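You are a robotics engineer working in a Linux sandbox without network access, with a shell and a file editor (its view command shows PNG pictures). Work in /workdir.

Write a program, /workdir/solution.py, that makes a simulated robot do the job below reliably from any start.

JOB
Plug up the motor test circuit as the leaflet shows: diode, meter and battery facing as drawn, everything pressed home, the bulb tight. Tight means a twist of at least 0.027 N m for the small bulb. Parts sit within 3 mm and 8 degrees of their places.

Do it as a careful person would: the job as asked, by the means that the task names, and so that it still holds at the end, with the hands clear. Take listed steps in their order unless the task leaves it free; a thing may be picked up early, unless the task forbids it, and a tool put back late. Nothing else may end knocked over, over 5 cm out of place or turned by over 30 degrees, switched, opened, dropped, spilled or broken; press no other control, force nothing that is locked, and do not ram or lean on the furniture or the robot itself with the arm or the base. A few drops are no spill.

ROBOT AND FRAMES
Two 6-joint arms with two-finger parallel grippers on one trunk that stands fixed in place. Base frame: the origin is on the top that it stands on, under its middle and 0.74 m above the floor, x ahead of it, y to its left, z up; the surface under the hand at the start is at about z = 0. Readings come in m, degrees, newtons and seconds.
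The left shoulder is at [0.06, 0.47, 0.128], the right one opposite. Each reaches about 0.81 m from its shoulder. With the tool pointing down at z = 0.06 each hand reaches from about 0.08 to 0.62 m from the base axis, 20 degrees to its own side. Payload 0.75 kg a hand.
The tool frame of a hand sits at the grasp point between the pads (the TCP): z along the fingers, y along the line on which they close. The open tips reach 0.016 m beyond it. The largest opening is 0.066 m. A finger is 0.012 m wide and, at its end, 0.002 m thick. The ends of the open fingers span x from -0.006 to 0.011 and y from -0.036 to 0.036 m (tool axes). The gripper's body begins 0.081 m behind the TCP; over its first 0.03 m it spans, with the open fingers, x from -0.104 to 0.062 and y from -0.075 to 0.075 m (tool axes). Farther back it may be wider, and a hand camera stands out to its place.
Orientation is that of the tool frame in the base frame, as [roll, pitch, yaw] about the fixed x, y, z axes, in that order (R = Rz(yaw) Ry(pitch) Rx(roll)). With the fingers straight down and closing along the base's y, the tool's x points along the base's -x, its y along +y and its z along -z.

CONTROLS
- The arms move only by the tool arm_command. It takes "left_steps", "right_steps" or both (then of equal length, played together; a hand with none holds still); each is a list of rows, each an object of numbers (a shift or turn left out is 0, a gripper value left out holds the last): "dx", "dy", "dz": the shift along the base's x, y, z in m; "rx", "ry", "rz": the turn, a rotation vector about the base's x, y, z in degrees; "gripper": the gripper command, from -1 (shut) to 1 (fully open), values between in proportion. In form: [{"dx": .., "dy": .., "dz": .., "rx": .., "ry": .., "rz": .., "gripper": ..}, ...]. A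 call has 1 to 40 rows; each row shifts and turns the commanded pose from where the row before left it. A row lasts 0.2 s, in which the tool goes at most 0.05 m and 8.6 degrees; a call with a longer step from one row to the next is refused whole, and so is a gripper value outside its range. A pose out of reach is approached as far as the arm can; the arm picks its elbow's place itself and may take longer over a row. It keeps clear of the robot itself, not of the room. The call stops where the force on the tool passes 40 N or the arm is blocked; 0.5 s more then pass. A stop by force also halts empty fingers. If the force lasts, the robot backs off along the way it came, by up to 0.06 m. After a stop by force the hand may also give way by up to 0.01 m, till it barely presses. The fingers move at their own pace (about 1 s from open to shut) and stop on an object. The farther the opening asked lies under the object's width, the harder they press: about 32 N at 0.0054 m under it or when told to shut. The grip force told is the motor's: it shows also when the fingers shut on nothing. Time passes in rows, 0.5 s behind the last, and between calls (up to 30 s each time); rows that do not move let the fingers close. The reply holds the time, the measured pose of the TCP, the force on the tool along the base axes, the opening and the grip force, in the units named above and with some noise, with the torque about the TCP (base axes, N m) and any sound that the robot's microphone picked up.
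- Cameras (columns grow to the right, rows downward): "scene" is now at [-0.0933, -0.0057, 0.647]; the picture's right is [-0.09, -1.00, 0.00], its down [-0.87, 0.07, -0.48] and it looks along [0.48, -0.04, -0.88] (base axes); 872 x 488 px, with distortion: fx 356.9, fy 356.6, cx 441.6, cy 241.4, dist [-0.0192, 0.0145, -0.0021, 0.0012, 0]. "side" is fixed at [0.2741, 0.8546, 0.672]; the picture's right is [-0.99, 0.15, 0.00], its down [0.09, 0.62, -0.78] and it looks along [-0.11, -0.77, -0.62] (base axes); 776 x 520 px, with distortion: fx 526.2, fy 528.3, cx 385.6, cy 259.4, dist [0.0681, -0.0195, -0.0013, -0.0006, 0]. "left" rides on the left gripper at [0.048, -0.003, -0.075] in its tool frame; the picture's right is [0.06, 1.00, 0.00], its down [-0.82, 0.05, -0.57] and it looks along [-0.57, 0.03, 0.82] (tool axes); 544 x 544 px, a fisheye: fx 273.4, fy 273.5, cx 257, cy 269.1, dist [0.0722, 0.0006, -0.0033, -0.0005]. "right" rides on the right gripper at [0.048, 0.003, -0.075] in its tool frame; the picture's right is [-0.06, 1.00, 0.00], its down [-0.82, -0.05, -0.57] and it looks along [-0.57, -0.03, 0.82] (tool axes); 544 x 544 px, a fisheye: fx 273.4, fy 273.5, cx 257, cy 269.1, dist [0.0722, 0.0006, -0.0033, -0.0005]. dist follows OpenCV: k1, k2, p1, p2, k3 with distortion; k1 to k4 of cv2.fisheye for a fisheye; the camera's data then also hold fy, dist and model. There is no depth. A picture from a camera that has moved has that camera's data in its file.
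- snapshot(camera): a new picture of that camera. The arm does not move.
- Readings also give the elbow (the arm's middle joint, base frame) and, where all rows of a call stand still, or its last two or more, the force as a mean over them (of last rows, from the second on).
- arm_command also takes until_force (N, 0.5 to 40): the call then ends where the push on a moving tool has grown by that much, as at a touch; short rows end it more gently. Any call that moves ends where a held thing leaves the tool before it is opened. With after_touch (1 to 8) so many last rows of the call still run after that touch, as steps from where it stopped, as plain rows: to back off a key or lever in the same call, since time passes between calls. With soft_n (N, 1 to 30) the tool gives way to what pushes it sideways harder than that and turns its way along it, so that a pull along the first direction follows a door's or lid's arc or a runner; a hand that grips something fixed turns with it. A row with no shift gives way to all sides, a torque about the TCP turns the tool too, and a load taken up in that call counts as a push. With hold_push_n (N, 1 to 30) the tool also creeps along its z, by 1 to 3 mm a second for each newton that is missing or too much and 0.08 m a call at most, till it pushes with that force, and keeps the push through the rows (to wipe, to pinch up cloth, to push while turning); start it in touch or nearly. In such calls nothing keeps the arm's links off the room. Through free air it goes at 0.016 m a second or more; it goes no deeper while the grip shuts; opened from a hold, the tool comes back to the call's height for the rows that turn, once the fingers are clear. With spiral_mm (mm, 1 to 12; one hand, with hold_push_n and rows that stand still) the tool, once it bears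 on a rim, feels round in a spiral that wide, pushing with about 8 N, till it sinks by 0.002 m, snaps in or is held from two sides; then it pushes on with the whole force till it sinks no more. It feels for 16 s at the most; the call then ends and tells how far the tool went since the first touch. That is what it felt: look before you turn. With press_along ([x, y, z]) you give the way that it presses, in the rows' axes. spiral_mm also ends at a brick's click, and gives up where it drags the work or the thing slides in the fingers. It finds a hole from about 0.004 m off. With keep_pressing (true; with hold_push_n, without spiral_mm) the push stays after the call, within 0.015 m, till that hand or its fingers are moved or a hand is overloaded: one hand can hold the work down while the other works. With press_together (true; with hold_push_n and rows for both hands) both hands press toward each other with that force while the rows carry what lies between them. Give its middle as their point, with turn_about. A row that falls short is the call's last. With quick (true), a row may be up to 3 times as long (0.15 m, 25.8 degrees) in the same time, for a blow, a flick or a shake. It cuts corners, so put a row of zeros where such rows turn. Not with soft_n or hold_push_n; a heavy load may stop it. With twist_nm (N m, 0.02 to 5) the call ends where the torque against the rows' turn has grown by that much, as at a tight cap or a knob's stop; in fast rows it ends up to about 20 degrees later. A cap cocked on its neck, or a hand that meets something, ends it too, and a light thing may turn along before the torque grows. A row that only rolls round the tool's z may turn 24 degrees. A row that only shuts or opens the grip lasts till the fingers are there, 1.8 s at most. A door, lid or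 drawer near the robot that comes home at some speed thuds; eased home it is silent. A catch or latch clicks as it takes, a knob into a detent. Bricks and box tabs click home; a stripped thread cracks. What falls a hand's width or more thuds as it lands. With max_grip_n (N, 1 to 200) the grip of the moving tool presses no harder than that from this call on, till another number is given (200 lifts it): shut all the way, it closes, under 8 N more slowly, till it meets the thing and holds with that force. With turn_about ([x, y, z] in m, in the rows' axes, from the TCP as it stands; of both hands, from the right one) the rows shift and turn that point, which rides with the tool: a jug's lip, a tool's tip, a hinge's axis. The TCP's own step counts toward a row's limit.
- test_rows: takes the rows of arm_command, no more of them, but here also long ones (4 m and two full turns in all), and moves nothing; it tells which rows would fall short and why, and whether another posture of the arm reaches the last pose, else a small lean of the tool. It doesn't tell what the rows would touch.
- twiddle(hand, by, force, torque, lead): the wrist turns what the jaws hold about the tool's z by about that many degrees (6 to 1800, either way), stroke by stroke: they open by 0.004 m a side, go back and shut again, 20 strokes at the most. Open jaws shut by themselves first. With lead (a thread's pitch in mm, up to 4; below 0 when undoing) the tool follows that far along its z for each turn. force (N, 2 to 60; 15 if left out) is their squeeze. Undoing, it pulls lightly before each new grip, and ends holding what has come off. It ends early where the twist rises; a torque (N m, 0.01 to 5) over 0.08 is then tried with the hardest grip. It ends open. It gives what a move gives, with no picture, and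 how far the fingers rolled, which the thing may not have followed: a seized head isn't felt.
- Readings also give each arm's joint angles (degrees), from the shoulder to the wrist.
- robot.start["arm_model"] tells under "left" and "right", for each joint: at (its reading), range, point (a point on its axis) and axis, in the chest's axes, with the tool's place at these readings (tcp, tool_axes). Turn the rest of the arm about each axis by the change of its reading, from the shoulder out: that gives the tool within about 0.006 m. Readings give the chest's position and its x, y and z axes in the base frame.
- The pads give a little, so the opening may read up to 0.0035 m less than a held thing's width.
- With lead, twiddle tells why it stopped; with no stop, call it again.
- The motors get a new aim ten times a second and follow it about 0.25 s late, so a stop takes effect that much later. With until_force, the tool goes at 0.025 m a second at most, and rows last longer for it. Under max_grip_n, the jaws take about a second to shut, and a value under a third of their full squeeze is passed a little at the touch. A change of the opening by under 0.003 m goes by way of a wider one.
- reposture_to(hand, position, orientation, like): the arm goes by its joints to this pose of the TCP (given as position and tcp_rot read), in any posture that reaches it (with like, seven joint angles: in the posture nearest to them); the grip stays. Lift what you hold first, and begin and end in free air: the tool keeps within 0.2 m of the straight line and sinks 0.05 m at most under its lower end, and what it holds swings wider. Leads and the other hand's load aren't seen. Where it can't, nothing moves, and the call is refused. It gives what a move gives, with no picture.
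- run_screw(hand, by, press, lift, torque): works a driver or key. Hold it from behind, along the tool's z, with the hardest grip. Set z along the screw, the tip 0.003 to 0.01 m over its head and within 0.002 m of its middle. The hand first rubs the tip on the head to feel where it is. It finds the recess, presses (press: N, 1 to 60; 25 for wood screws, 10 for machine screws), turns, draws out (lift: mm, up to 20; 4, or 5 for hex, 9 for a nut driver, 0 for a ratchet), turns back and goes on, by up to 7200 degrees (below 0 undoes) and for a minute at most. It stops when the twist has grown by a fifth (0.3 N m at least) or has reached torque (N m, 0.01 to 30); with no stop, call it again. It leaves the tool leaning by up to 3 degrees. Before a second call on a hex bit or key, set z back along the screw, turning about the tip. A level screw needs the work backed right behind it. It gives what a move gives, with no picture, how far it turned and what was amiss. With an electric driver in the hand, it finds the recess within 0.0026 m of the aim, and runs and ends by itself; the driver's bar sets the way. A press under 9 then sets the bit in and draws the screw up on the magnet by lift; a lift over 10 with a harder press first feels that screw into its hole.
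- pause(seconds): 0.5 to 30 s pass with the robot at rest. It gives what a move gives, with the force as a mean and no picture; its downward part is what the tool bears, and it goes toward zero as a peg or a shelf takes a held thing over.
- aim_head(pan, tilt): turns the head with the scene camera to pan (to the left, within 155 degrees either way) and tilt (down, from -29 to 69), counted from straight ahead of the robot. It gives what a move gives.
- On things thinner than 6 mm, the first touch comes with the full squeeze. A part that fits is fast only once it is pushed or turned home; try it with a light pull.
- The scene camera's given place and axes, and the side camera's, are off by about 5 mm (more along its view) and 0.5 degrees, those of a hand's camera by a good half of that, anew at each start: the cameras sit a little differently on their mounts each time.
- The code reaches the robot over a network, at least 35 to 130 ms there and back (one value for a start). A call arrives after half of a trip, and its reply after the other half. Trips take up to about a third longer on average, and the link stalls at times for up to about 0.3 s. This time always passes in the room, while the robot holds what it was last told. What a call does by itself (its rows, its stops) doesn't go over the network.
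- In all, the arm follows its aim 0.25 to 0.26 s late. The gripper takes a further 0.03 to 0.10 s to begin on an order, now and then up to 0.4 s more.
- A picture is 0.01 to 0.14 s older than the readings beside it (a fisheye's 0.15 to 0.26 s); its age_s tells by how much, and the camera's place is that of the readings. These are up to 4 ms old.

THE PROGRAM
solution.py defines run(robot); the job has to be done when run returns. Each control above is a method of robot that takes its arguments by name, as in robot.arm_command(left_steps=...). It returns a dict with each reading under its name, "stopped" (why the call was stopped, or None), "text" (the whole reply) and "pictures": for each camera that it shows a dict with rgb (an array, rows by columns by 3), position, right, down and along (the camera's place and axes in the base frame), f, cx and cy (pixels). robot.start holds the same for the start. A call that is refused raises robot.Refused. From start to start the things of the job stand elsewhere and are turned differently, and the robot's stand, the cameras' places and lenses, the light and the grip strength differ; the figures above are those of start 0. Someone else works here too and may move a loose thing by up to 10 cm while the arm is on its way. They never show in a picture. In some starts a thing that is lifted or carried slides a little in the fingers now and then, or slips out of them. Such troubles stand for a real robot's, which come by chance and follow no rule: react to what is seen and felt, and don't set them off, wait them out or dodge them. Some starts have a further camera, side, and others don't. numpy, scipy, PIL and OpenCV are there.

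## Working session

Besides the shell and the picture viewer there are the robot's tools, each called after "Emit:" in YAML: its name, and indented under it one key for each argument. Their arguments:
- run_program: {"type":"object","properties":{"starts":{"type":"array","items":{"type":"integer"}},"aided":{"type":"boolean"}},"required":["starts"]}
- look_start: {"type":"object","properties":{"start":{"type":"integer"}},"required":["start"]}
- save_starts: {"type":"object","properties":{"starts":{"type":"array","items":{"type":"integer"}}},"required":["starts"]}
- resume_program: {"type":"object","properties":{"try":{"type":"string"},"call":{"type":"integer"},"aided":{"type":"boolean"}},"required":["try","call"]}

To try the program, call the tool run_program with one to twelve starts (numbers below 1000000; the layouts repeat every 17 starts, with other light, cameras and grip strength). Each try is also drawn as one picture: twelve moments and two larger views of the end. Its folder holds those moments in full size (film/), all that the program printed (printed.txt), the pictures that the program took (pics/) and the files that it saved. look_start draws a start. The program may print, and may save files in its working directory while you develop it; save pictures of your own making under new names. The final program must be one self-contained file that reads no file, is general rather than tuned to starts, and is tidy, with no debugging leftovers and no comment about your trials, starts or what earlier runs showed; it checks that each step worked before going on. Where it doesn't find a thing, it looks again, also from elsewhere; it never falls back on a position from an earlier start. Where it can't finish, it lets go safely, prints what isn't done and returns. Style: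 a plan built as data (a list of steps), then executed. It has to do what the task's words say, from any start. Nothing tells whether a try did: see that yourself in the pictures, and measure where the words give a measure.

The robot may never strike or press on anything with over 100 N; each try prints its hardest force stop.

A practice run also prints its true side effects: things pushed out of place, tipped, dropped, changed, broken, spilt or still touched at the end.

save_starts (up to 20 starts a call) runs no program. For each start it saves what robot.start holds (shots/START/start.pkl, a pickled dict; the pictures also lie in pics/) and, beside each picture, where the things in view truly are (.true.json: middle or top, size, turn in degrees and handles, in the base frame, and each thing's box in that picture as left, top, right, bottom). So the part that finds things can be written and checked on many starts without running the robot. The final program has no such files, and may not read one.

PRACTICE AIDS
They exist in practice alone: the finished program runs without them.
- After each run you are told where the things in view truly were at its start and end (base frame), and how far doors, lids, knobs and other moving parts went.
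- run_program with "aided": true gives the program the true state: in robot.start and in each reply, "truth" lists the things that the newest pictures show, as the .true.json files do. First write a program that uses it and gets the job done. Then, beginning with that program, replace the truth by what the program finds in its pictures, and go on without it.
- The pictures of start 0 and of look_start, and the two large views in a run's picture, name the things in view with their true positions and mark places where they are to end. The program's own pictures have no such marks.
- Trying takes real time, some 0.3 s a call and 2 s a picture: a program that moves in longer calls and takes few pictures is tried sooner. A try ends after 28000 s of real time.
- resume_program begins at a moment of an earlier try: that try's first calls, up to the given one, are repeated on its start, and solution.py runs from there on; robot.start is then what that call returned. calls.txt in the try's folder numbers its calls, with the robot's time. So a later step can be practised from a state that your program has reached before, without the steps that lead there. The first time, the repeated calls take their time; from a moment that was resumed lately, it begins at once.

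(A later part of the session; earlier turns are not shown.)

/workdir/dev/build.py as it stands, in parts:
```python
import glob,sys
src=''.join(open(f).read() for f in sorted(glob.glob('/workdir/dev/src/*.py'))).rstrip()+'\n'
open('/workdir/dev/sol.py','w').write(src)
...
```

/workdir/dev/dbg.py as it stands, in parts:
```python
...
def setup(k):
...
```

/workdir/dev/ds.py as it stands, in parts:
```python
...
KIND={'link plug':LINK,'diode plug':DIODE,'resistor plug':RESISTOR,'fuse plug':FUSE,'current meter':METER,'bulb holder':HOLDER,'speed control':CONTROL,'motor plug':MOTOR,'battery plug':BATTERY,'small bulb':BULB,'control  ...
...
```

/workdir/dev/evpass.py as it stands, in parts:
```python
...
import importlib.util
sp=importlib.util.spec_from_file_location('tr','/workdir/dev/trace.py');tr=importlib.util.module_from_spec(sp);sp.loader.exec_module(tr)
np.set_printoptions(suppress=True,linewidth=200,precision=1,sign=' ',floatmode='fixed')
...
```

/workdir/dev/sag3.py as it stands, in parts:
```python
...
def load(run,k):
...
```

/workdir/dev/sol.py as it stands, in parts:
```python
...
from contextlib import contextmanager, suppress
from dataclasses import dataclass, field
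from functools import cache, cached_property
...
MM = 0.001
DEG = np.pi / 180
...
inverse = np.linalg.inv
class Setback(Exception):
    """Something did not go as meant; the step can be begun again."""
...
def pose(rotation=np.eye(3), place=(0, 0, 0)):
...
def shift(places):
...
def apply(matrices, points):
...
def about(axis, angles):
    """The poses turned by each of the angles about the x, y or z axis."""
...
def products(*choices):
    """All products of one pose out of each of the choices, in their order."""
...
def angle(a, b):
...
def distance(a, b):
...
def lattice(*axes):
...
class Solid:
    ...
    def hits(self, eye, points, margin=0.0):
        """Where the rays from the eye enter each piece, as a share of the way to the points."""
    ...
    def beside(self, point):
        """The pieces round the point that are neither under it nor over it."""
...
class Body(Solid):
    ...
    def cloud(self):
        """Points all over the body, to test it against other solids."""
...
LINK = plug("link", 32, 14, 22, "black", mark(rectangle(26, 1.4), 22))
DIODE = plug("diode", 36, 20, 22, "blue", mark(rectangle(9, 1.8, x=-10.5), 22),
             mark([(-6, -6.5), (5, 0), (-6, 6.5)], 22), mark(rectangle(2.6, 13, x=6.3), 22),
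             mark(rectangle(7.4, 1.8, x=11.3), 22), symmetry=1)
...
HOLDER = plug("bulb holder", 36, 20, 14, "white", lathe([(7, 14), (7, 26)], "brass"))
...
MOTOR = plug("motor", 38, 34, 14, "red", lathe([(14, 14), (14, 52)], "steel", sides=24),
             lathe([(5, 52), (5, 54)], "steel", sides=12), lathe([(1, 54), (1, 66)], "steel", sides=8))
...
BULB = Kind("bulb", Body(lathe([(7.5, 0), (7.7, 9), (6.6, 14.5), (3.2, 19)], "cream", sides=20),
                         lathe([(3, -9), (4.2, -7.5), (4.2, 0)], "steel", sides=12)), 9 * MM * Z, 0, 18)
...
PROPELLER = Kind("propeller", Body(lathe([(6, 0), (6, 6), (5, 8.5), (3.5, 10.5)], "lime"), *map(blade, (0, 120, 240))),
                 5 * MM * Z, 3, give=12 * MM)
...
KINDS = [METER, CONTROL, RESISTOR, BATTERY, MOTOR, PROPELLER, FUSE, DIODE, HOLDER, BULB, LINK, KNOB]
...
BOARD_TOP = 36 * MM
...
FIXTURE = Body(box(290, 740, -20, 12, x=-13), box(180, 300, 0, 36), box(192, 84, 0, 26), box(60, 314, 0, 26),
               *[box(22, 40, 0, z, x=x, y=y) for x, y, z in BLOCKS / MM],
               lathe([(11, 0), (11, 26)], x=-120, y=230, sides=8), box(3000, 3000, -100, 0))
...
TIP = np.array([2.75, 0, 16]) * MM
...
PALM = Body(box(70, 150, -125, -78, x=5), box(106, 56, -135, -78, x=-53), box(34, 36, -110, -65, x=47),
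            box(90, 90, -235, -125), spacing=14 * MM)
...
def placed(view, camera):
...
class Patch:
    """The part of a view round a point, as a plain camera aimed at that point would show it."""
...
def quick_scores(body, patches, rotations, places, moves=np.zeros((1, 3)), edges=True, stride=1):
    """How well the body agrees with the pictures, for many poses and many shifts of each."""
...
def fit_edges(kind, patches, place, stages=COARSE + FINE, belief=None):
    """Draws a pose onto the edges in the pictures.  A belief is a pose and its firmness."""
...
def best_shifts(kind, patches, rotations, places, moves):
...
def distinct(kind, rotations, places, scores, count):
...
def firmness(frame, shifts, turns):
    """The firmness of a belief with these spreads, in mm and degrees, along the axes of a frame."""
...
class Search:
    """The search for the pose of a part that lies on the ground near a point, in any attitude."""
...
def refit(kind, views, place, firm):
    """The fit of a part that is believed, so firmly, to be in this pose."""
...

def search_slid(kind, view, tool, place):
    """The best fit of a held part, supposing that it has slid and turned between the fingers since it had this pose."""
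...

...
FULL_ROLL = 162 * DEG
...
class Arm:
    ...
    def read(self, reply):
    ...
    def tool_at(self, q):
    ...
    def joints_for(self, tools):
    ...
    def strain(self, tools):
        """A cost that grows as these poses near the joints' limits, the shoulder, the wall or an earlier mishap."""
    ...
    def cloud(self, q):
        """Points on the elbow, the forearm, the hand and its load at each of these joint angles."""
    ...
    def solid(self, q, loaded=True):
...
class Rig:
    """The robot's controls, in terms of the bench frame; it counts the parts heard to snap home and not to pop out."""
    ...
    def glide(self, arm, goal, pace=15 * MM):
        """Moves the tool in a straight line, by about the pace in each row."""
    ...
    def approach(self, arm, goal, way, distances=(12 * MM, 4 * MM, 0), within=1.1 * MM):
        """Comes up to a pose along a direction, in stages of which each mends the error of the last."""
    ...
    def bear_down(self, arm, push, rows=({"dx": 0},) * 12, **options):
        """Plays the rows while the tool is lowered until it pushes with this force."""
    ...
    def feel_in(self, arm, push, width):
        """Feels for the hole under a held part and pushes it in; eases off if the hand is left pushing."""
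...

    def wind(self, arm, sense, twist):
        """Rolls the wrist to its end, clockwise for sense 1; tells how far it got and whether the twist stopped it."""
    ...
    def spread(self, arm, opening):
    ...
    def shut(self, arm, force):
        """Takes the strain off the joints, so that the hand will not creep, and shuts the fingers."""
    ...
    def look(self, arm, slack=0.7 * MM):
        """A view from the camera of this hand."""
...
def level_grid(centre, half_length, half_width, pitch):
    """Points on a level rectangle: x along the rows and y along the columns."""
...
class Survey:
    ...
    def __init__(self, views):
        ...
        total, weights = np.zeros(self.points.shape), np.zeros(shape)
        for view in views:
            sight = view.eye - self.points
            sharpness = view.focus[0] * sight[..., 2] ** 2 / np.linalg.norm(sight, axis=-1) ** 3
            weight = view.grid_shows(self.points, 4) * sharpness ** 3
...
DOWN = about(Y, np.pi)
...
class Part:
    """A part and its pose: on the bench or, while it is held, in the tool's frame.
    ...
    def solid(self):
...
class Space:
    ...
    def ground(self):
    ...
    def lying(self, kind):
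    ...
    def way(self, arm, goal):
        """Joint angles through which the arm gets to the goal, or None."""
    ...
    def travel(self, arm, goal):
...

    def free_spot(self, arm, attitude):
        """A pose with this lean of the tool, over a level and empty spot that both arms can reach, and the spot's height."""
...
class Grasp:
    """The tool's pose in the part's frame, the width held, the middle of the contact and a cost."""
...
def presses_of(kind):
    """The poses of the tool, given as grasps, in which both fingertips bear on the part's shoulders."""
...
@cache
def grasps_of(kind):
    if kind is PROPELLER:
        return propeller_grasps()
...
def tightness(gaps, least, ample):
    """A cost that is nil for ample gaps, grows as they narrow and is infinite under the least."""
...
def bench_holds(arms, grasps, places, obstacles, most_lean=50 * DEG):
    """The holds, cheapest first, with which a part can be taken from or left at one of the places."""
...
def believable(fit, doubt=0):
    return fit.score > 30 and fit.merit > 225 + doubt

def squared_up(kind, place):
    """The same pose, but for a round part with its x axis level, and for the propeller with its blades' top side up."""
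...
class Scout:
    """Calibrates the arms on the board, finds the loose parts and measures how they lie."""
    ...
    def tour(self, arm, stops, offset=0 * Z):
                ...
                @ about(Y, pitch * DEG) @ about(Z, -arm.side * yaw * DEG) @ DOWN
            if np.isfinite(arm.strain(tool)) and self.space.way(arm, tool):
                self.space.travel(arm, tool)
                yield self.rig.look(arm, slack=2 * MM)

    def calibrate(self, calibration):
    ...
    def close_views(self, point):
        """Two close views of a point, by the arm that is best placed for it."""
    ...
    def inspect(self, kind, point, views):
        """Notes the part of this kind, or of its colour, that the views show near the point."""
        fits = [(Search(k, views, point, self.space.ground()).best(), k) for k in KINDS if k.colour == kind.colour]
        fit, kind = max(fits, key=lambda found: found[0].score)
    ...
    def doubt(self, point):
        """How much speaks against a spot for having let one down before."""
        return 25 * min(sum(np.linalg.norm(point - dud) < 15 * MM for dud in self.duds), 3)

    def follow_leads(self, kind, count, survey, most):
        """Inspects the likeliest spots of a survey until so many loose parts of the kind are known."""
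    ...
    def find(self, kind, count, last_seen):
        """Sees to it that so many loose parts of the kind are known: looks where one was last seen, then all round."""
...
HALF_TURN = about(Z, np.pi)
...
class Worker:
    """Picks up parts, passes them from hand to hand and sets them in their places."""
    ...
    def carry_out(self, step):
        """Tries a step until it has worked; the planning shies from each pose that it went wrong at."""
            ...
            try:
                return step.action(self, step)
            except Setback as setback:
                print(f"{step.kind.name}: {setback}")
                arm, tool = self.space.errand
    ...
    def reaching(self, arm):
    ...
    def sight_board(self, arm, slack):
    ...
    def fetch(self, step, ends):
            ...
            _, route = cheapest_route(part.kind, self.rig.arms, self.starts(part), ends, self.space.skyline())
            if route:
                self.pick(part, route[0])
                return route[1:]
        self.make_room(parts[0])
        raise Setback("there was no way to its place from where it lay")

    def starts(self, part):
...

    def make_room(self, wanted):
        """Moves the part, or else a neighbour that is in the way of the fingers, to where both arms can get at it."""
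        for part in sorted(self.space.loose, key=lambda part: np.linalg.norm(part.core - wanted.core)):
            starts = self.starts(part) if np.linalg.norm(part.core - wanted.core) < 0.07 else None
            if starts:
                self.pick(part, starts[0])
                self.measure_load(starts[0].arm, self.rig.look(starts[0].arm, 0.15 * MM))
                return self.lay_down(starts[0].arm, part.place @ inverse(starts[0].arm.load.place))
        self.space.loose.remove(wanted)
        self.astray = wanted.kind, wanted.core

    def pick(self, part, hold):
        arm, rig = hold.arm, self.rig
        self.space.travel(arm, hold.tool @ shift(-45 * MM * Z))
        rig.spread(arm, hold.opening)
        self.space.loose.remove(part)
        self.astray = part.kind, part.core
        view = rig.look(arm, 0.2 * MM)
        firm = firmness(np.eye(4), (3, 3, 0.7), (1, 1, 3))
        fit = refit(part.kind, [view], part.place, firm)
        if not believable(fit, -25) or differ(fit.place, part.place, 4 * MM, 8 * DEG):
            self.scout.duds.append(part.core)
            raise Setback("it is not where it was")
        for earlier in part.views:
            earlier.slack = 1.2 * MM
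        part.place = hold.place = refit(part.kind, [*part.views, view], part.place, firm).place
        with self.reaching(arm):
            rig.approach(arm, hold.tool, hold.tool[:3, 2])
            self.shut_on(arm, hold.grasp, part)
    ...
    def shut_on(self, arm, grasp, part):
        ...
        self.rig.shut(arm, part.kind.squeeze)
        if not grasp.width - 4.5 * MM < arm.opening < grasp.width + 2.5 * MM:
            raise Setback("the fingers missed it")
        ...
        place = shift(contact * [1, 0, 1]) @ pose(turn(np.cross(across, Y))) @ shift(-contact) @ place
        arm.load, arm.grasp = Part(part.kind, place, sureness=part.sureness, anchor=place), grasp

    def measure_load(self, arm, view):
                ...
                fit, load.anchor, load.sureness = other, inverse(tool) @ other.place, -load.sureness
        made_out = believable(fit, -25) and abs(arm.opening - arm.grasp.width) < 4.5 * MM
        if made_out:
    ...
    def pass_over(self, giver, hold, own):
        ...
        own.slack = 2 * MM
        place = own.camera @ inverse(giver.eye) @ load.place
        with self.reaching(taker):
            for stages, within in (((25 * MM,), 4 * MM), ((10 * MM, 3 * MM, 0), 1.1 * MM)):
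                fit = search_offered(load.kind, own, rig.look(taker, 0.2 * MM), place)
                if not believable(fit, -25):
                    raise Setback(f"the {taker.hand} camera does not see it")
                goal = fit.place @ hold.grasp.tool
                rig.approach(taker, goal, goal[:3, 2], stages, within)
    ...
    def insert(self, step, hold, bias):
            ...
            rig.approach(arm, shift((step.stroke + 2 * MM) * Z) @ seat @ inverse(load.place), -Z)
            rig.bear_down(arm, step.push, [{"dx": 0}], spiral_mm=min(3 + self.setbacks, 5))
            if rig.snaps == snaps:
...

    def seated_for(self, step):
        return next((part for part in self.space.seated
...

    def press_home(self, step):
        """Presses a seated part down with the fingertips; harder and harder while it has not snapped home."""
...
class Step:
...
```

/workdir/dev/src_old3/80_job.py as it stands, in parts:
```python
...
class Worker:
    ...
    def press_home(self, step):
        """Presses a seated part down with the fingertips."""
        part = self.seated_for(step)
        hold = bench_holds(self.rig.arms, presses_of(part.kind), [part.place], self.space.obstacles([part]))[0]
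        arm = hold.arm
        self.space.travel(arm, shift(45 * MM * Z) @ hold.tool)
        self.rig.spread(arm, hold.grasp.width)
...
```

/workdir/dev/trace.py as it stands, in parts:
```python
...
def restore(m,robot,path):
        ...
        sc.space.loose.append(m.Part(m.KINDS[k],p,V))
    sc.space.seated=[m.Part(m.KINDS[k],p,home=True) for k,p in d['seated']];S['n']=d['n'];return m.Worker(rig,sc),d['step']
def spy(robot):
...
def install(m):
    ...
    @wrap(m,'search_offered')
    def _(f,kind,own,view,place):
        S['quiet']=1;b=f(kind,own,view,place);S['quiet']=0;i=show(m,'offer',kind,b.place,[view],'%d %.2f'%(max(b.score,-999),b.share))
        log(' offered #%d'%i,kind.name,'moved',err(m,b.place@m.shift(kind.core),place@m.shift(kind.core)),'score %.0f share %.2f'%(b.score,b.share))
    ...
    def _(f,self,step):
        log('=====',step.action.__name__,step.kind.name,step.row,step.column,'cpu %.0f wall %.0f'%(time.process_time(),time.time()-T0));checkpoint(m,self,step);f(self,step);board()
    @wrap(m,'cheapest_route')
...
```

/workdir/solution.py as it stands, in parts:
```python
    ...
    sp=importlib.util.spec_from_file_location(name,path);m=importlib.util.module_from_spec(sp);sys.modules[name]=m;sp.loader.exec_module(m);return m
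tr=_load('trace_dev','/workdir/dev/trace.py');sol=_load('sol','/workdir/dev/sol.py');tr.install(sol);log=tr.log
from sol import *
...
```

```bash
cd /workdir/dev; python3 - <<'E'
def sub(f,a,b):
    p='/workdir/dev/src/'+f;s=open(p).read();assert s.count(a)==1,(f,a,s.count(a));open(p,'w').write(s.replace(a,b))
def cut(f,a,b,new):
    p='/workdir/dev/src/'+f;s=open(p).read();i=s.index(a);j=s.index(b,i) if b else len(s);open(p,'w').write(s[:i]+new+s[j:])
sub('10_head.py','from dataclasses import dataclass, field','from dataclasses import dataclass, field, replace')
cut('40_vision.py','def search_slid(',None,'''def swivelled(place, pivot, most):
    """The pose turned both ways about the pivot's y axis, in steps of six degrees."""
    return pivot @ about(Y, np.arange(-most, most + 1, 6) * DEG) @ inverse(pivot) @ place


def search_slid(kind, view, tool, place):
    """The best fit of a held part, supposing that it has slid and turned between the fingers since it had this pose."""
    patches = [Patch(view, apply(place, kind.core), kind.reach + 8 * MM)]
    pivot = place @ about(X, np.pi / 2) if kind is PROPELLER else tool @ shift(TIP - 6 * MM * Z)
    poses, steps = swivelled(place, pivot, 60), np.arange(-12, 13, 2) * MM
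    found = best_shifts(kind, patches, poses[:, :3, :3], poses[:, :3, 3], lattice(steps, [0], steps) @ pivot[:3, :3].T)
    starts = [place, pose(place[:3, :3], found[1][len(poses) // 2]), *distinct(kind, *found, 2)]
    fits = [fit_edges(kind, patches, start, belief=(start, firmness(pivot, (3, 1, 3), (2, 6, 2)))) for start in starts]
    return max(fits, key=lambda fit: fit.merit - 1.5 * angle(fit.place, place) / DEG)


def search_offered(kind, own, view, tool, place):
    """The fit of a part that the other hand's own view shows in this pose.

    The arms may be some millimetres at odds, and the part may be more turned in that hand than its own view tells.
    """
    core, steps = apply(place, kind.core), np.arange(-10, 11) * MM
    patch, poses = Patch(view, core, kind.reach), swivelled(place, pose(tool[:3, :3], core), 36)
    moves = lattice(steps, steps, [0]) @ patch.frame[:3, :3].T
    scores = quick_scores(kind.body, [patch], poses[:, :3, :3], poses[:, :3, 3], moves)

    def fitted(start, move, swivel):
        views = [placed(own, shift(move) @ own.camera), view]
        return refit(kind, views, shift(move) @ start, firmness(tool, [2.5] * 3, (1, swivel, 1)))

    i, j = np.unravel_index(scores.argmax(), scores.shape)
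    turned = fitted(poses[i], moves[j], 5)
    fit = max(fitted(place, 0 * Z, 1), fitted(place, moves[scores[len(poses) // 2].argmax()], 1), key=lambda fit: fit.merit)
    return turned if turned.merit > fit.merit + 40 else fit


''')
sub('75_scout.py','fit.score > 30 and fit.merit','fit.score > 30 + min(doubt, 0) and fit.merit')
sub('75_scout.py','''            if np.isfinite(arm.strain(tool)) and self.space.way(arm, tool):
                self.space.travel(arm, tool)
                yield self.rig.look(arm, slack=2 * MM)
''','''            if np.isfinite(arm.strain(tool)):
                with suppress(Setback):
                    self.space.travel(arm, tool)
                    yield self.rig.look(arm, slack=2 * MM)
''')
sub('75_scout.py','''        fits = [(Search(k, views,''','''        for view in views:
            view.blockers.append(self.space.ground().beside(point))
        fits = [(Search(k, views,''')
sub('75_scout.py','''        """How much speaks against a spot for having let one down before."""
        return 25 * min(sum(np.linalg.norm(point - dud) < 15 * MM for dud in self.duds), 3)
''','''        """How much speaks against a spot for having let one down before; on the board, pale parts show less."""
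        duds = sum(np.linalg.norm(point - dud) < 15 * MM for dud in self.duds)
        return 25 * min(duds, 3) - 50 * (FIXTURE.gaps(point * [1, 1, 0] + (BOARD_TOP - MM) * Z) < 0)
''')
cut('60_space.py','    def free_spot(',None,'''    def awkwardness(self, arm, tools):
        return arm.strain(tools) + tightness(self.furniture.gaps(apply(tools, PALM.cloud[::9])).min(1), 10 * MM, 30 * MM)

    def free_spot(self, arm, attitude):
        """A pose with this lean of the tool, over a level and empty spot that is easy to get at, and the spot's height."""
        grid, obstacles = level_grid(-0.05 * X, 0.2, 0.5, 5 * MM), self.obstacles()
        free = [np.array([obstacles.gaps(row + z * MM * Z) > 0 for row in grid]) for z in (6, 16, 26)]
        on_mat = np.array([FIXTURE.gaps(row + 6 * MM * Z) < 0 for row in grid])
        room = np.max([cv2.distanceTransform(np.uint8(floor & free[1] & free[2]), cv2.DIST_L2, 5) * 5 * MM
                       for floor in (free[0], on_mat)], 0)
        grid[..., 2] = 12 * MM * on_mat
        room, spots = np.minimum(room[4:-4:3, 4:-4:3], 55 * MM).ravel(), grid[4:-4:3, 4:-4:3].reshape(-1, 3)
        yaws, options = about(Z, np.arange(8) * 45 * DEG), []
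        for i in np.flatnonzero(room >= room.max() - 20 * MM):
            grips = products(shift(spots[i] + 0.02 * Z), yaws, DOWN, about(Y, [-0.5, 0, 0.5]))
            tools = products(shift(spots[i] + 0.1 * Z), yaws, pose(attitude[:3, :3]))
            costs = arm.strain(tools) + self.awkwardness(arm, shift(-0.08 * Z) @ tools)
            cost = costs.min() + np.minimum(self.awkwardness(arm, grips), 4).mean() - room[i] / (10 * MM)
            options.append((cost, tools[costs.argmin()], spots[i, 2]))
        return min(options, key=lambda option: option[0])[1:]

    def way_out(self, arm, part, tool):
        """The level shift by which a part, drawn along by the tool in this pose, gains most room."""
        moves = about(Z, np.arange(16) * 22.5 * DEG)[:, :3, 0] * 35 * MM
        points, walls = apply(part.place, part.kind.body.cloud[::3]), self.obstacles([part]).beside(part.core)
        gaps = [np.minimum(walls.gaps(points + share * moves[:, None]).min(1), 25 * MM) for share in (0.3, 0.6, 1)]
        return moves[np.argmin(np.minimum(self.awkwardness(arm, shift(moves) @ tool), 9) - np.mean(gaps, 0) / (4 * MM))]


''')
sub('70_grasp.py','''@cache
def grasps_of''','''def touches_of(part):
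    """The poses of the tool, given as grasps, in which the shut fingertips rest on a part as it lies."""
    top = part.core + (1 - part.solid.hits(part.core + Z, part.core[None]).min()) * Z
    tools = products(shift(top), about(Z, np.arange(12) * 30 * DEG), DOWN, about(Y, np.arange(-2, 3) * 15 * DEG), shift(-TIP))
    return [Grasp(inverse(part.place) @ tool, 0, part.kind.core) for tool in tools]


@cache
def grasps_of''')
J='80_job.py'
sub(J,'''                return step.action(self, step)
''','''                step.action(self, step)
                return self.press_popped(step)
''')
sub(J,'''            if route:
                self.pick(part, route[0])
                return route[1:]
        self.make_room(parts[0])
        raise Setback("there was no way to its place from where it lay")
''','''            if route and (route[0].cost < 4 or self.setbacks % 3 != 1):
                self.pick(part, route[0])
                return route[1:]
        self.make_room(parts[0])
        raise Setback("there was no good way to its place from where it lay")
''')
cut(J,'    def make_room(','    def pick(','''    def make_room(self, wanted):
        """Carries the part to an easier spot or draws it out of its corner; if that is no use, moves a neighbour."""
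        neighbours = [part for part in self.space.loose if np.linalg.norm(part.core - wanted.core) < 0.07]
        neighbours.sort(key=lambda part: np.linalg.norm(part.core - wanted.core))
        touches = bench_holds(self.rig.arms, touches_of(wanted), [wanted.place], self.space.obstacles([wanted]))
        for part in neighbours[:1] if touches and self.setbacks < 3 else neighbours:
            starts = self.starts(part)
            if starts and starts[0].cost < 4:
                self.pick(part, starts[0])
                self.measure_load(starts[0].arm, self.rig.look(starts[0].arm, 0.15 * MM))
                return self.lay_down(starts[0].arm, part.place @ inverse(starts[0].arm.load.place))
        self.space.loose.remove(wanted)
        self.astray = wanted.kind, wanted.core
        if touches:
            self.draw_out(wanted, touches[0].arm, touches[0].tool)

    def draw_out(self, part, arm, tool):
        """Slides a part toward free room with the fingertips resting on it."""
        move = self.space.way_out(arm, part, tool)
        self.space.travel(arm, shift(45 * MM * Z) @ tool)
        self.rig.spread(arm, 0)
        with self.reaching(arm):
            self.rig.approach(arm, shift(5 * MM * Z) @ tool, -Z, within=2 * MM)
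            self.rig.wipe(arm, move)
        self.astray = part.kind, part.core + move
        self.rig.glide(arm, shift(55 * MM * Z) @ arm.tool)

''')
sub('50_arm.py','''    def wind(self''','''    def wipe(self, arm, move):
        """Lowers the tool to a light touch and keeps that up over a level move."""
        row = dict(zip(("dx", "dy"), (move @ arm.base[:3, :2] / 8).tolist()))
        self.bear_down(arm, 2, [{"dx": 0}] * 10 + [row] * 8 + [{"dx": 0}])

    def wind(self''')
sub(J,'''        firm = firmness(np.eye(4), (3, 3, 0.7), (1, 1, 3))
        fit = refit(part.kind, [view], part.place, firm)
        if not believable(fit, -25) or''','''        view.blockers.append(self.space.obstacles().beside(part.core))
        firm = firmness(np.eye(4), (3, 3, 0.7), (1, 1, 3))
        fit = refit(part.kind, [view], part.place, firm)
        if not believable(fit, -70) or''')
sub(J,"grasp.width - 4.5 * MM < arm.opening","grasp.width - part.kind.give < arm.opening")
sub(J,'''        arm.load, arm.grasp = Part(part.kind, place, sureness=part.sureness, anchor=place), grasp
''','''        arm.load = Part(part.kind, place, sureness=part.sureness, anchor=place)
        arm.grasp = replace(grasp, width=arm.opening + MM)
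''')
sub(J,"made_out = believable(fit, -25) and","made_out = believable(fit, -45) and")
sub(J,'''        place = own.camera @ inverse(giver.eye) @ load.place
        with self.reaching(taker):
            for stages, within in (((25 * MM,), 4 * MM), ((10 * MM, 3 * MM, 0), 1.1 * MM)):
                fit = search_offered(load.kind, own, rig.look(taker, 0.2 * MM), place)
                if not believable(fit, -25):
                    raise Setback(f"the {taker.hand} camera does not see it")
''','''        tool, core = own.camera @ inverse(giver.eye), shift(load.kind.core)
        with self.reaching(taker):
            for stages, within in (((25 * MM,), 4 * MM), ((10 * MM, 3 * MM, 0), 1.1 * MM)):
                fit = search_offered(load.kind, own, rig.look(taker, 0.2 * MM), tool, tool @ load.place)
                if not believable(fit, -25):
                    raise Setback(f"the {taker.hand} camera does not see it")
                if angle(fit.place, tool @ load.place) > 8 * DEG:
                    load.anchor = pose(tool[:3, :3].T @ fit.place[:3, :3], load.core) @ inverse(core)
                    raise Setback("it has turned in the fingers")
''')
cut(J,'            rig.bear_down(arm, step.push','    def seated_for(','''            rig.feel_in(arm, step.push, min(3 + self.setbacks, 5))
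            if rig.snaps <= snaps:
                self.measure_load(arm, rig.look(arm, 0.15 * MM))
                off = inverse(seat) @ arm.tool @ load.place
                if off[2, 3] > step.stroke - 3.5 * MM or np.hypot(*off[:2, 3]) > 12 * MM or off[2, 2] < np.cos(18 * DEG):
                    raise Setback("it did not go in")
        part = Part(step.kind, hold.place, sureness=load.sureness)
        self.astray = part.kind, part.core
        self.let_go(arm, hold.opening)
        part.home = rig.snaps > snaps
        self.check_seat(part, self.sight_board(arm, 0.3 * MM)[0])

    def check_seat(self, part, view):
        """Notes the part as seated if this view, or else two more, show it in its place and facing the right way."""
        if part in self.space.seated:
            self.space.seated.remove(part)
        self.astray = part.kind, part.core
        kind, firm = part.kind, firmness(part.place, (1, 1, 3), (3, 3, 3))
        starts = part.place @ about(Z, np.arange(0, 120, 15 if kind is PROPELLER else 120) * DEG)
        for views in (lambda: [view], lambda: self.scout.close_views(part.core)):
            views = views()
            fit = max((refit(kind, views, start, firm) for start in starts), key=lambda fit: fit.merit)
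            lead = fit.score - refit(kind, views, fit.place @ HALF_TURN, firm).score if kind.symmetry == 1 else 0
            in_place = believable(fit, -60) and distance(fit.place, part.place) < 7 * MM and fit.place[2, 2] > np.cos(14 * DEG)
            if (in_place or part.home) and lead + min(part.sureness, 20) >= 0:
                self.space.seated.append(part)
                self.astray = None
                return
        raise Setback("it does not sit in its place")

''')
cut(J,'    def press_home(',None,'''    def press(self, part, push):
        """Presses a seated part down with the fingertips; tells whether it snapped."""
        rig = self.rig
        holds = bench_holds(rig.arms, presses_of(part.kind), [part.place], self.space.obstacles([part]))
        if not holds:
            raise Setback("it cannot be pressed")
        arm, tool, snaps = holds[0].arm, holds[0].tool, rig.snaps
        self.space.travel(arm, shift(45 * MM * Z) @ tool)
        rig.spread(arm, holds[0].grasp.width)
        _, bias = self.sight_board(arm, 0.3 * MM)
        with self.reaching(arm):
            rig.approach(arm, shift(7 * MM * Z) @ bias @ tool, -Z, within=2 * MM)
            rig.bear_down(arm, push)
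        part.home |= rig.snaps > snaps
        rig.glide(arm, shift(55 * MM * Z) @ arm.tool)
        return arm

    def press_home(self, step):
        """Presses the step's part; harder and harder while it has not snapped home."""
        part = self.seated_for(step)
        for push in (22, 27, 30):
            arm = self.press(part, push)
            if part.home:
                return
        self.check_seat(part, self.sight_board(arm, 0.3 * MM)[0])
        print(f"{part.kind.name}: it sits in its place, but was not heard to snap home")

    def press_popped(self, step):
        """Presses the parts that were home, the nearest first, for as long as one of them has popped out."""
        home = sorted((part for part in self.space.seated if part.home), key=lambda part: distance(part.place, step.seats[0]))
        for part in home:
            if self.rig.snaps < len(home):
                with suppress(Setback):
                    self.press(part, 22)
        self.rig.snaps = len(home)

    # ------------------------------------------------------------ screwing

    def stroke(self, step, part, sense):
        """Grips a seated bulb from above and turns it as far as the wrist goes; tells how far, and if it held out."""
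        rig, width = self.rig, np.ptp(part.kind.body.corners[:, 0])
        tool = shift(step.seats[0, :3, 3] + (TIP[2] + 2 * MM) * Z) @ DOWN
        arm = min(rig.arms, key=lambda arm: arm.strain(tool))
        tool = arm.tool_at(np.r_[arm.joints_for(tool)[:5], -sense * arm.side * FULL_ROLL])
        self.space.travel(arm, shift(40 * MM * Z) @ tool)
        rig.spread(arm, width + 13 * MM)
        view, bias = self.sight_board(arm, 0.3 * MM)
        self.check_seat(part, view)
        with self.reaching(arm):
            rig.approach(arm, bias @ tool, -Z, (22 * MM, 10 * MM, 3 * MM, 0), 3.5 * MM)
            rig.shut(arm, part.kind.squeeze)
            turned, stopped = rig.wind(arm, sense, step.twist if sense > 0 else 3 * step.twist)
        held = abs(arm.opening - width) < 3.5 * MM
        self.let_go(arm, width + 13 * MM, 40 * MM)
        return turned, stopped and held

    def screw_tight(self, step):
        """Turns the bulb until the twist has stopped one stroke, and at once the next; undoes an early jam."""
        if not self.seated_for(step):
            self.set_in(next(earlier for earlier in PLAN if earlier.kind is step.kind))
        part, total, stopped_before = self.seated_for(step), 0, False
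        for _ in range(8):
            turned, stopped = self.stroke(step, part, 1)
            total += turned
            if stopped and stopped_before and turned < 60 * DEG:
                if total < 400 * DEG and not self.setbacks:
                    self.stroke(step, part, -1)
                    raise Setback("it jammed before it was in")
                return
            stopped_before = stopped
        raise Setback("it does not get tight")


''')
sub(J,'"""Presses a seated part down with the fingertips; tells whether it snapped."""','"""Presses a seated part down with the fingertips; gives the arm that did it."""')
sub(J,'''        part = self.seated_for(step)
        for push in''','''        part = self.seated_for(step)
        if not part:
            raise Setback("it is not in its place")
        for push in''')
p='/workdir/dev/trace.py';s=open(p).read()
s=s.replace("def _(f,kind,own,view,place):\n        S['quiet']=1;b=f(kind,own,view,place)","def _(f,kind,own,view,tool,place):\n        S['quiet']=1;b=f(kind,own,view,tool,place)")
s=s.replace("sc.space.seated=[m.Part(m.KINDS[k],p,home=True) for k,p in d['seated']]","sc.space.seated=[m.Part(m.KINDS[k],p,home=True) for k,p in d['seated']];rig.snaps=len(d['seated'])")
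open(p,'w').write(s)
E
python3 build.py; cat > evoff.py <<'E'
import os;os.environ['OPENBLAS_NUM_THREADS']='1'
import sys,glob,pickle,time
sys.path.insert(0,'/workdir/dev')
import sol;from sol import *
sys.modules['sol']=sol
np.set_printoptions(suppress=True,linewidth=200,precision=1)
NAME={k.name:k for k in KINDS}
from multiprocessing import Pool
def one(run):
    arms=pickle.load(open(sorted(glob.glob(f'/workdir/runs/{run}/c/*.pkl'))[0],'rb'))['arms'];out=[]
    tr=open(f'/workdir/runs/{run}/trace.txt').read().split('\n')
    for f in sorted(glob.glob(f'/workdir/runs/{run}/d/*_offer.pkl')):
        name,(own,view),place,old=pickle.load(open(f,'rb'));kind=NAME[name]
        for v in(own,view):v.rgb=cv2.imdecode(v.rgb,1)
        eye=min(arms,key=lambda a:np.abs(a['white']-own.white).sum())['eye'];tool=own.camera@inverse(eye)
        t=time.process_time();b=search_offered(kind,own,view,tool,place);a=np.degrees(angle(b.place,place));C=shift(kind.core)
        out.append((run,f[-13:-10],name,'turn %.0f'%a,'d %.1f'%(1000*distance(b.place@C,old@C)),'%.0f %.2f'%(b.score,b.share),'%.1fs'%(time.process_time()-t),a>3 or distance(b.place@C,old@C)>1e-3 or b.merit<270))
    return out
for o in Pool(2).imap(one,sys.argv[1:]):
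    print(len(o))
    for x in o:
        if x[-1]:print(*x[:-1])
E
python3 evoff.py 022_start9 022_start14 022_start11 022_start5 022_start8 022_start12
```

```text
25
022_start9 041 link turn 22 d 10.4 138 0.86 0.4s
022_start9 042 link turn 21 d 5.6 126 0.84 0.4s
022_start9 045 link turn 21 d 3.3 134 0.85 0.3s
022_start9 048 link turn 20 d 7.6 140 0.80 0.4s
022_start9 049 link turn 20 d 3.2 129 0.82 0.4s
28
16
18
24
20
```

```bash
cd /workdir/dev; cat > sub1.py <<'E'
import os,sys,importlib.util,traceback,time
def _load(name,path):
    sp=importlib.util.spec_from_file_location(name,path);m=importlib.util.module_from_spec(sp);sys.modules[name]=m;sp.loader.exec_module(m);return m
tr=_load('trace_dev','/workdir/dev/trace.py');sol=_load('sol','/workdir/dev/sol.py');tr.install(sol);log=tr.log
from sol import *
def run(robot):
    try:
        robot=tr.spy(robot);rig=Rig(robot);scout=Scout(rig);w=Worker(rig,scout)
        for kind in KINDS:scout.follow_leads(kind,sum(s.kind is kind and s.action.__name__=='set_in' for s in PLAN),scout.survey,2)
        links=sorted(w.space.lying(LINK),key=lambda p:-min([h.worth for h in w.starts(p)[:1]]+[99]))
        for p in links[:1]+w.space.lying(DIODE)[:1]:
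            try:
                t=bench_holds(rig.arms,touches_of(p),[p.place],w.space.obstacles([p]));s=w.starts(p)
                log('DRAG',p.kind.name,p.core*1000,len(t),t and t[0].cost,'starts',len(s),s and s[0].worth,'move',t and w.space.way_out(t[0].arm,p,t[0].tool)*1000)
                if t:
                    w.space.loose.remove(p);w.draw_out(p,t[0].arm,t[0].tool);k,near=w.astray;w.astray=None;n=len(w.space.lying(k));scout.find(k,n+1,near)
                    q=w.space.lying(k)[-1];s=w.starts(q);log('DRAGGED',(q.core-p.core)*1000,'turn %.0f'%np.degrees(angle(q.place,p.place)),'starts',len(s),s and s[0].worth)
            except Setback:pass
        for s in PLAN:
            if s.kind in(HOLDER,BULB,MOTOR,PROPELLER):w.carry_out(s)
    except Exception:log(traceback.format_exc());print(traceback.format_exc()[-500:])
    print('cpu %.0f wall %.0f'%(time.process_time(),time.time()-tr.T0))
E
cp sub1.py ../solution.py; python3 - <<'E'
from dbg import *
import pickle
FITS=pickle.load(open('/workdir/data/fits.pkl','rb'));NAME={k.name:k for k in KIND.values()}
for k in (13,15,1):
    rig,sp=setup(k);sp.loose=[Part(NAME[f['name']],squared_up(NAME[f['name']],f['place'])) for f in FITS if f['k']==k]
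    for a in rig.arms:
        t=time.process_time();T,z=sp.free_spot(a,DOWN);print(k,a.hand,T[:3,3],z,time.process_time()-t)
    for p in sp.lying(LINK):
        t=time.process_time();h=bench_holds(rig.arms,touches_of(p),[p.place],sp.obstacles([p]));print(p.core*1000,len(h),h[0].cost,sp.way_out(h[0].arm,p,h[0].tool)*1000,time.process_time()-t)
E
```

```text
13 left [0.055 0.465 0.1  ] 0.0 0.6456084700000001
13 right [-0.215 -0.225  0.1  ] 0.0 0.5891371569999999
[-127.363  111.178   18.929] 76 0.0 [-13.394  32.336   0.   ] 0.09032279499999984
[-176.651  376.085    8.531] 3 1.2473597661457805 [-24.749 -24.749   0.   ] 0.007433452999999979
[-103.949 -332.997   19.06 ] 46 0.008906109844142219 [-13.394 -32.336   0.   ] 0.08597507400000004
[ -36.079 -400.876   25.199] 52 0.0 [-13.394 -32.336   0.   ] 0.04722765800000017
15 left [0.115 0.48  0.1  ] 0.0 0.29624868400000004
15 right [-0.215 -0.195  0.1  ] 0.0 0.2876964409999996
[136.141  49.559  18.991] 42 0.0 [-13.394  32.336   0.   ] 0.026063629999999893
[116.794 191.547  19.042] 47 0.0 [ 13.394 -32.336   0.   ] 0.06213460400000015
[139.393 340.387  18.716] 47 0.0 [13.394 32.336  0.   ] 0.07979186000000027
[  -6.237 -403.274   24.783] 30 0.13333333333333328 [-13.394 -32.336   0.   ] 0.06948569699999974
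1 left [0.07 0.48 0.1 ] 0.0 0.3606554990000004
1 right [ 0.04 -0.48  0.1 ] 0.0 0.372003544
[-49.079 189.88   18.938] 64 0.0 [-32.336 -13.394   0.   ] 0.07889960099999982
[-148.475  390.559    7.196] 9 0.8897571813561325 [24.749 24.749  0.   ] 0.011381784000000117
[-156.384 -136.974   19.184] 59 0.0 [13.394 32.336  0.   ] 0.04844545899999986
[ -59.569 -397.971   25.159] 15 0.25911566039532674 [ 13.394 -32.336   0.   ] 0.016060765999999838
```

```bash
cd /workdir/dev && ls && cat sub1.py && cmp sub1.py ../solution.py && wc -l src/* && cat build.py full.py
```

```text
__pycache__
basic.py
bd0.py
boot.py
build.py
cal0.py
cal1.py
calls.py
cam0.py
crops.py
dbg.py
dec.py
dec2.py
drv.py
ds.py
ev1.py
evcal.py
evcal2.py
evcal3.py
evgrip.py
evoff.py
evpass.py
evplan.py
evreach.py
evsv.py
evsv2.py
full.py
head.txt
idle.py
ins.py
kin.py
pick.py
res.sh
res.tpl
resid.py
sag.py
sag2.py
sag3.py
sag4.py
sheet.py
slid.py
sol.py
src
src_old1
src_old2
src_old3
src_old4
stiff.py
sub1.py
sv.py
t1.py
t2.py
t3.py
t4.py
t5.py
t6.py
tips.py
trace.py
tru.py
x.py
x2.py
x3.py
import os,sys,importlib.util,traceback,time
def _load(name,path):
    sp=importlib.util.spec_from_file_location(name,path);m=importlib.util.module_from_spec(sp);sys.modules[name]=m;sp.loader.exec_module(m);return m
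tr=_load('trace_dev','/workdir/dev/trace.py');sol=_load('sol','/workdir/dev/sol.py');tr.install(sol);log=tr.log
from sol import *
def run(robot):
    try:
        robot=tr.spy(robot);rig=Rig(robot);scout=Scout(rig);w=Worker(rig,scout)
        for kind in KINDS:scout.follow_leads(kind,sum(s.kind is kind and s.action.__name__=='set_in' for s in PLAN),scout.survey,2)
        links=sorted(w.space.lying(LINK),key=lambda p:-min([h.worth for h in w.starts(p)[:1]]+[99]))
        for p in links[:1]+w.space.lying(DIODE)[:1]:
            try:
                t=bench_holds(rig.arms,touches_of(p),[p.place],w.space.obstacles([p]));s=w.starts(p)
                log('DRAG',p.kind.name,p.core*1000,len(t),t and t[0].cost,'starts',len(s),s and s[0].worth,'move',t and w.space.way_out(t[0].arm,p,t[0].tool)*1000)
                if t:
                    w.space.loose.remove(p);w.draw_out(p,t[0].arm,t[0].tool);k,near=w.astray;w.astray=None;n=len(w.space.lying(k));scout.find(k,n+1,near)
                    q=w.space.lying(k)[-1];s=w.starts(q);log('DRAGGED',(q.core-p.core)*1000,'turn %.0f'%np.degrees(angle(q.place,p.place)),'starts',len(s),s and s[0].worth)
            except Setback:pass
        for s in PLAN:
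            if s.kind in(HOLDER,BULB,MOTOR,PROPELLER):w.carry_out(s)
    except Exception:log(traceback.format_exc());print(traceback.format_exc()[-500:])
    print('cpu %.0f wall %.0f'%(time.process_time(),time.time()-tr.T0))
   121 src/10_head.py
   197 src/20_body.py
   115 src/30_parts.py
    37 src/35_hand.py
   435 src/40_vision.py
   244 src/50_arm.py
   146 src/55_calib.py
    49 src/58_survey.py
   153 src/60_space.py
   229 src/70_grasp.py
   145 src/75_scout.py
   364 src/80_job.py
    72 src/90_plan.py
  2307 total
import glob,sys
src=''.join(open(f).read() for f in sorted(glob.glob('/workdir/dev/src/*.py'))).rstrip()+'\n'
open('/workdir/dev/sol.py','w').write(src)
if len(sys.argv)>1:open('/workdir/solution.py','w').write(src)
import sys,importlib.util,traceback,time
def _load(name,path):
    sp=importlib.util.spec_from_file_location(name,path);m=importlib.util.module_from_spec(sp);sys.modules[name]=m;sp.loader.exec_module(m);return m
tr=_load('trace_dev','/workdir/dev/trace.py');sol=_load('sol','/workdir/dev/sol.py');tr.install(sol);log=tr.log
from sol import *
def run(robot):
    try:sol.run(tr.spy(robot))
    except Exception:log(traceback.format_exc());print(traceback.format_exc()[-500:])
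    print('cpu %.0f wall %.0f'%(time.process_time(),time.time()-tr.T0))
```

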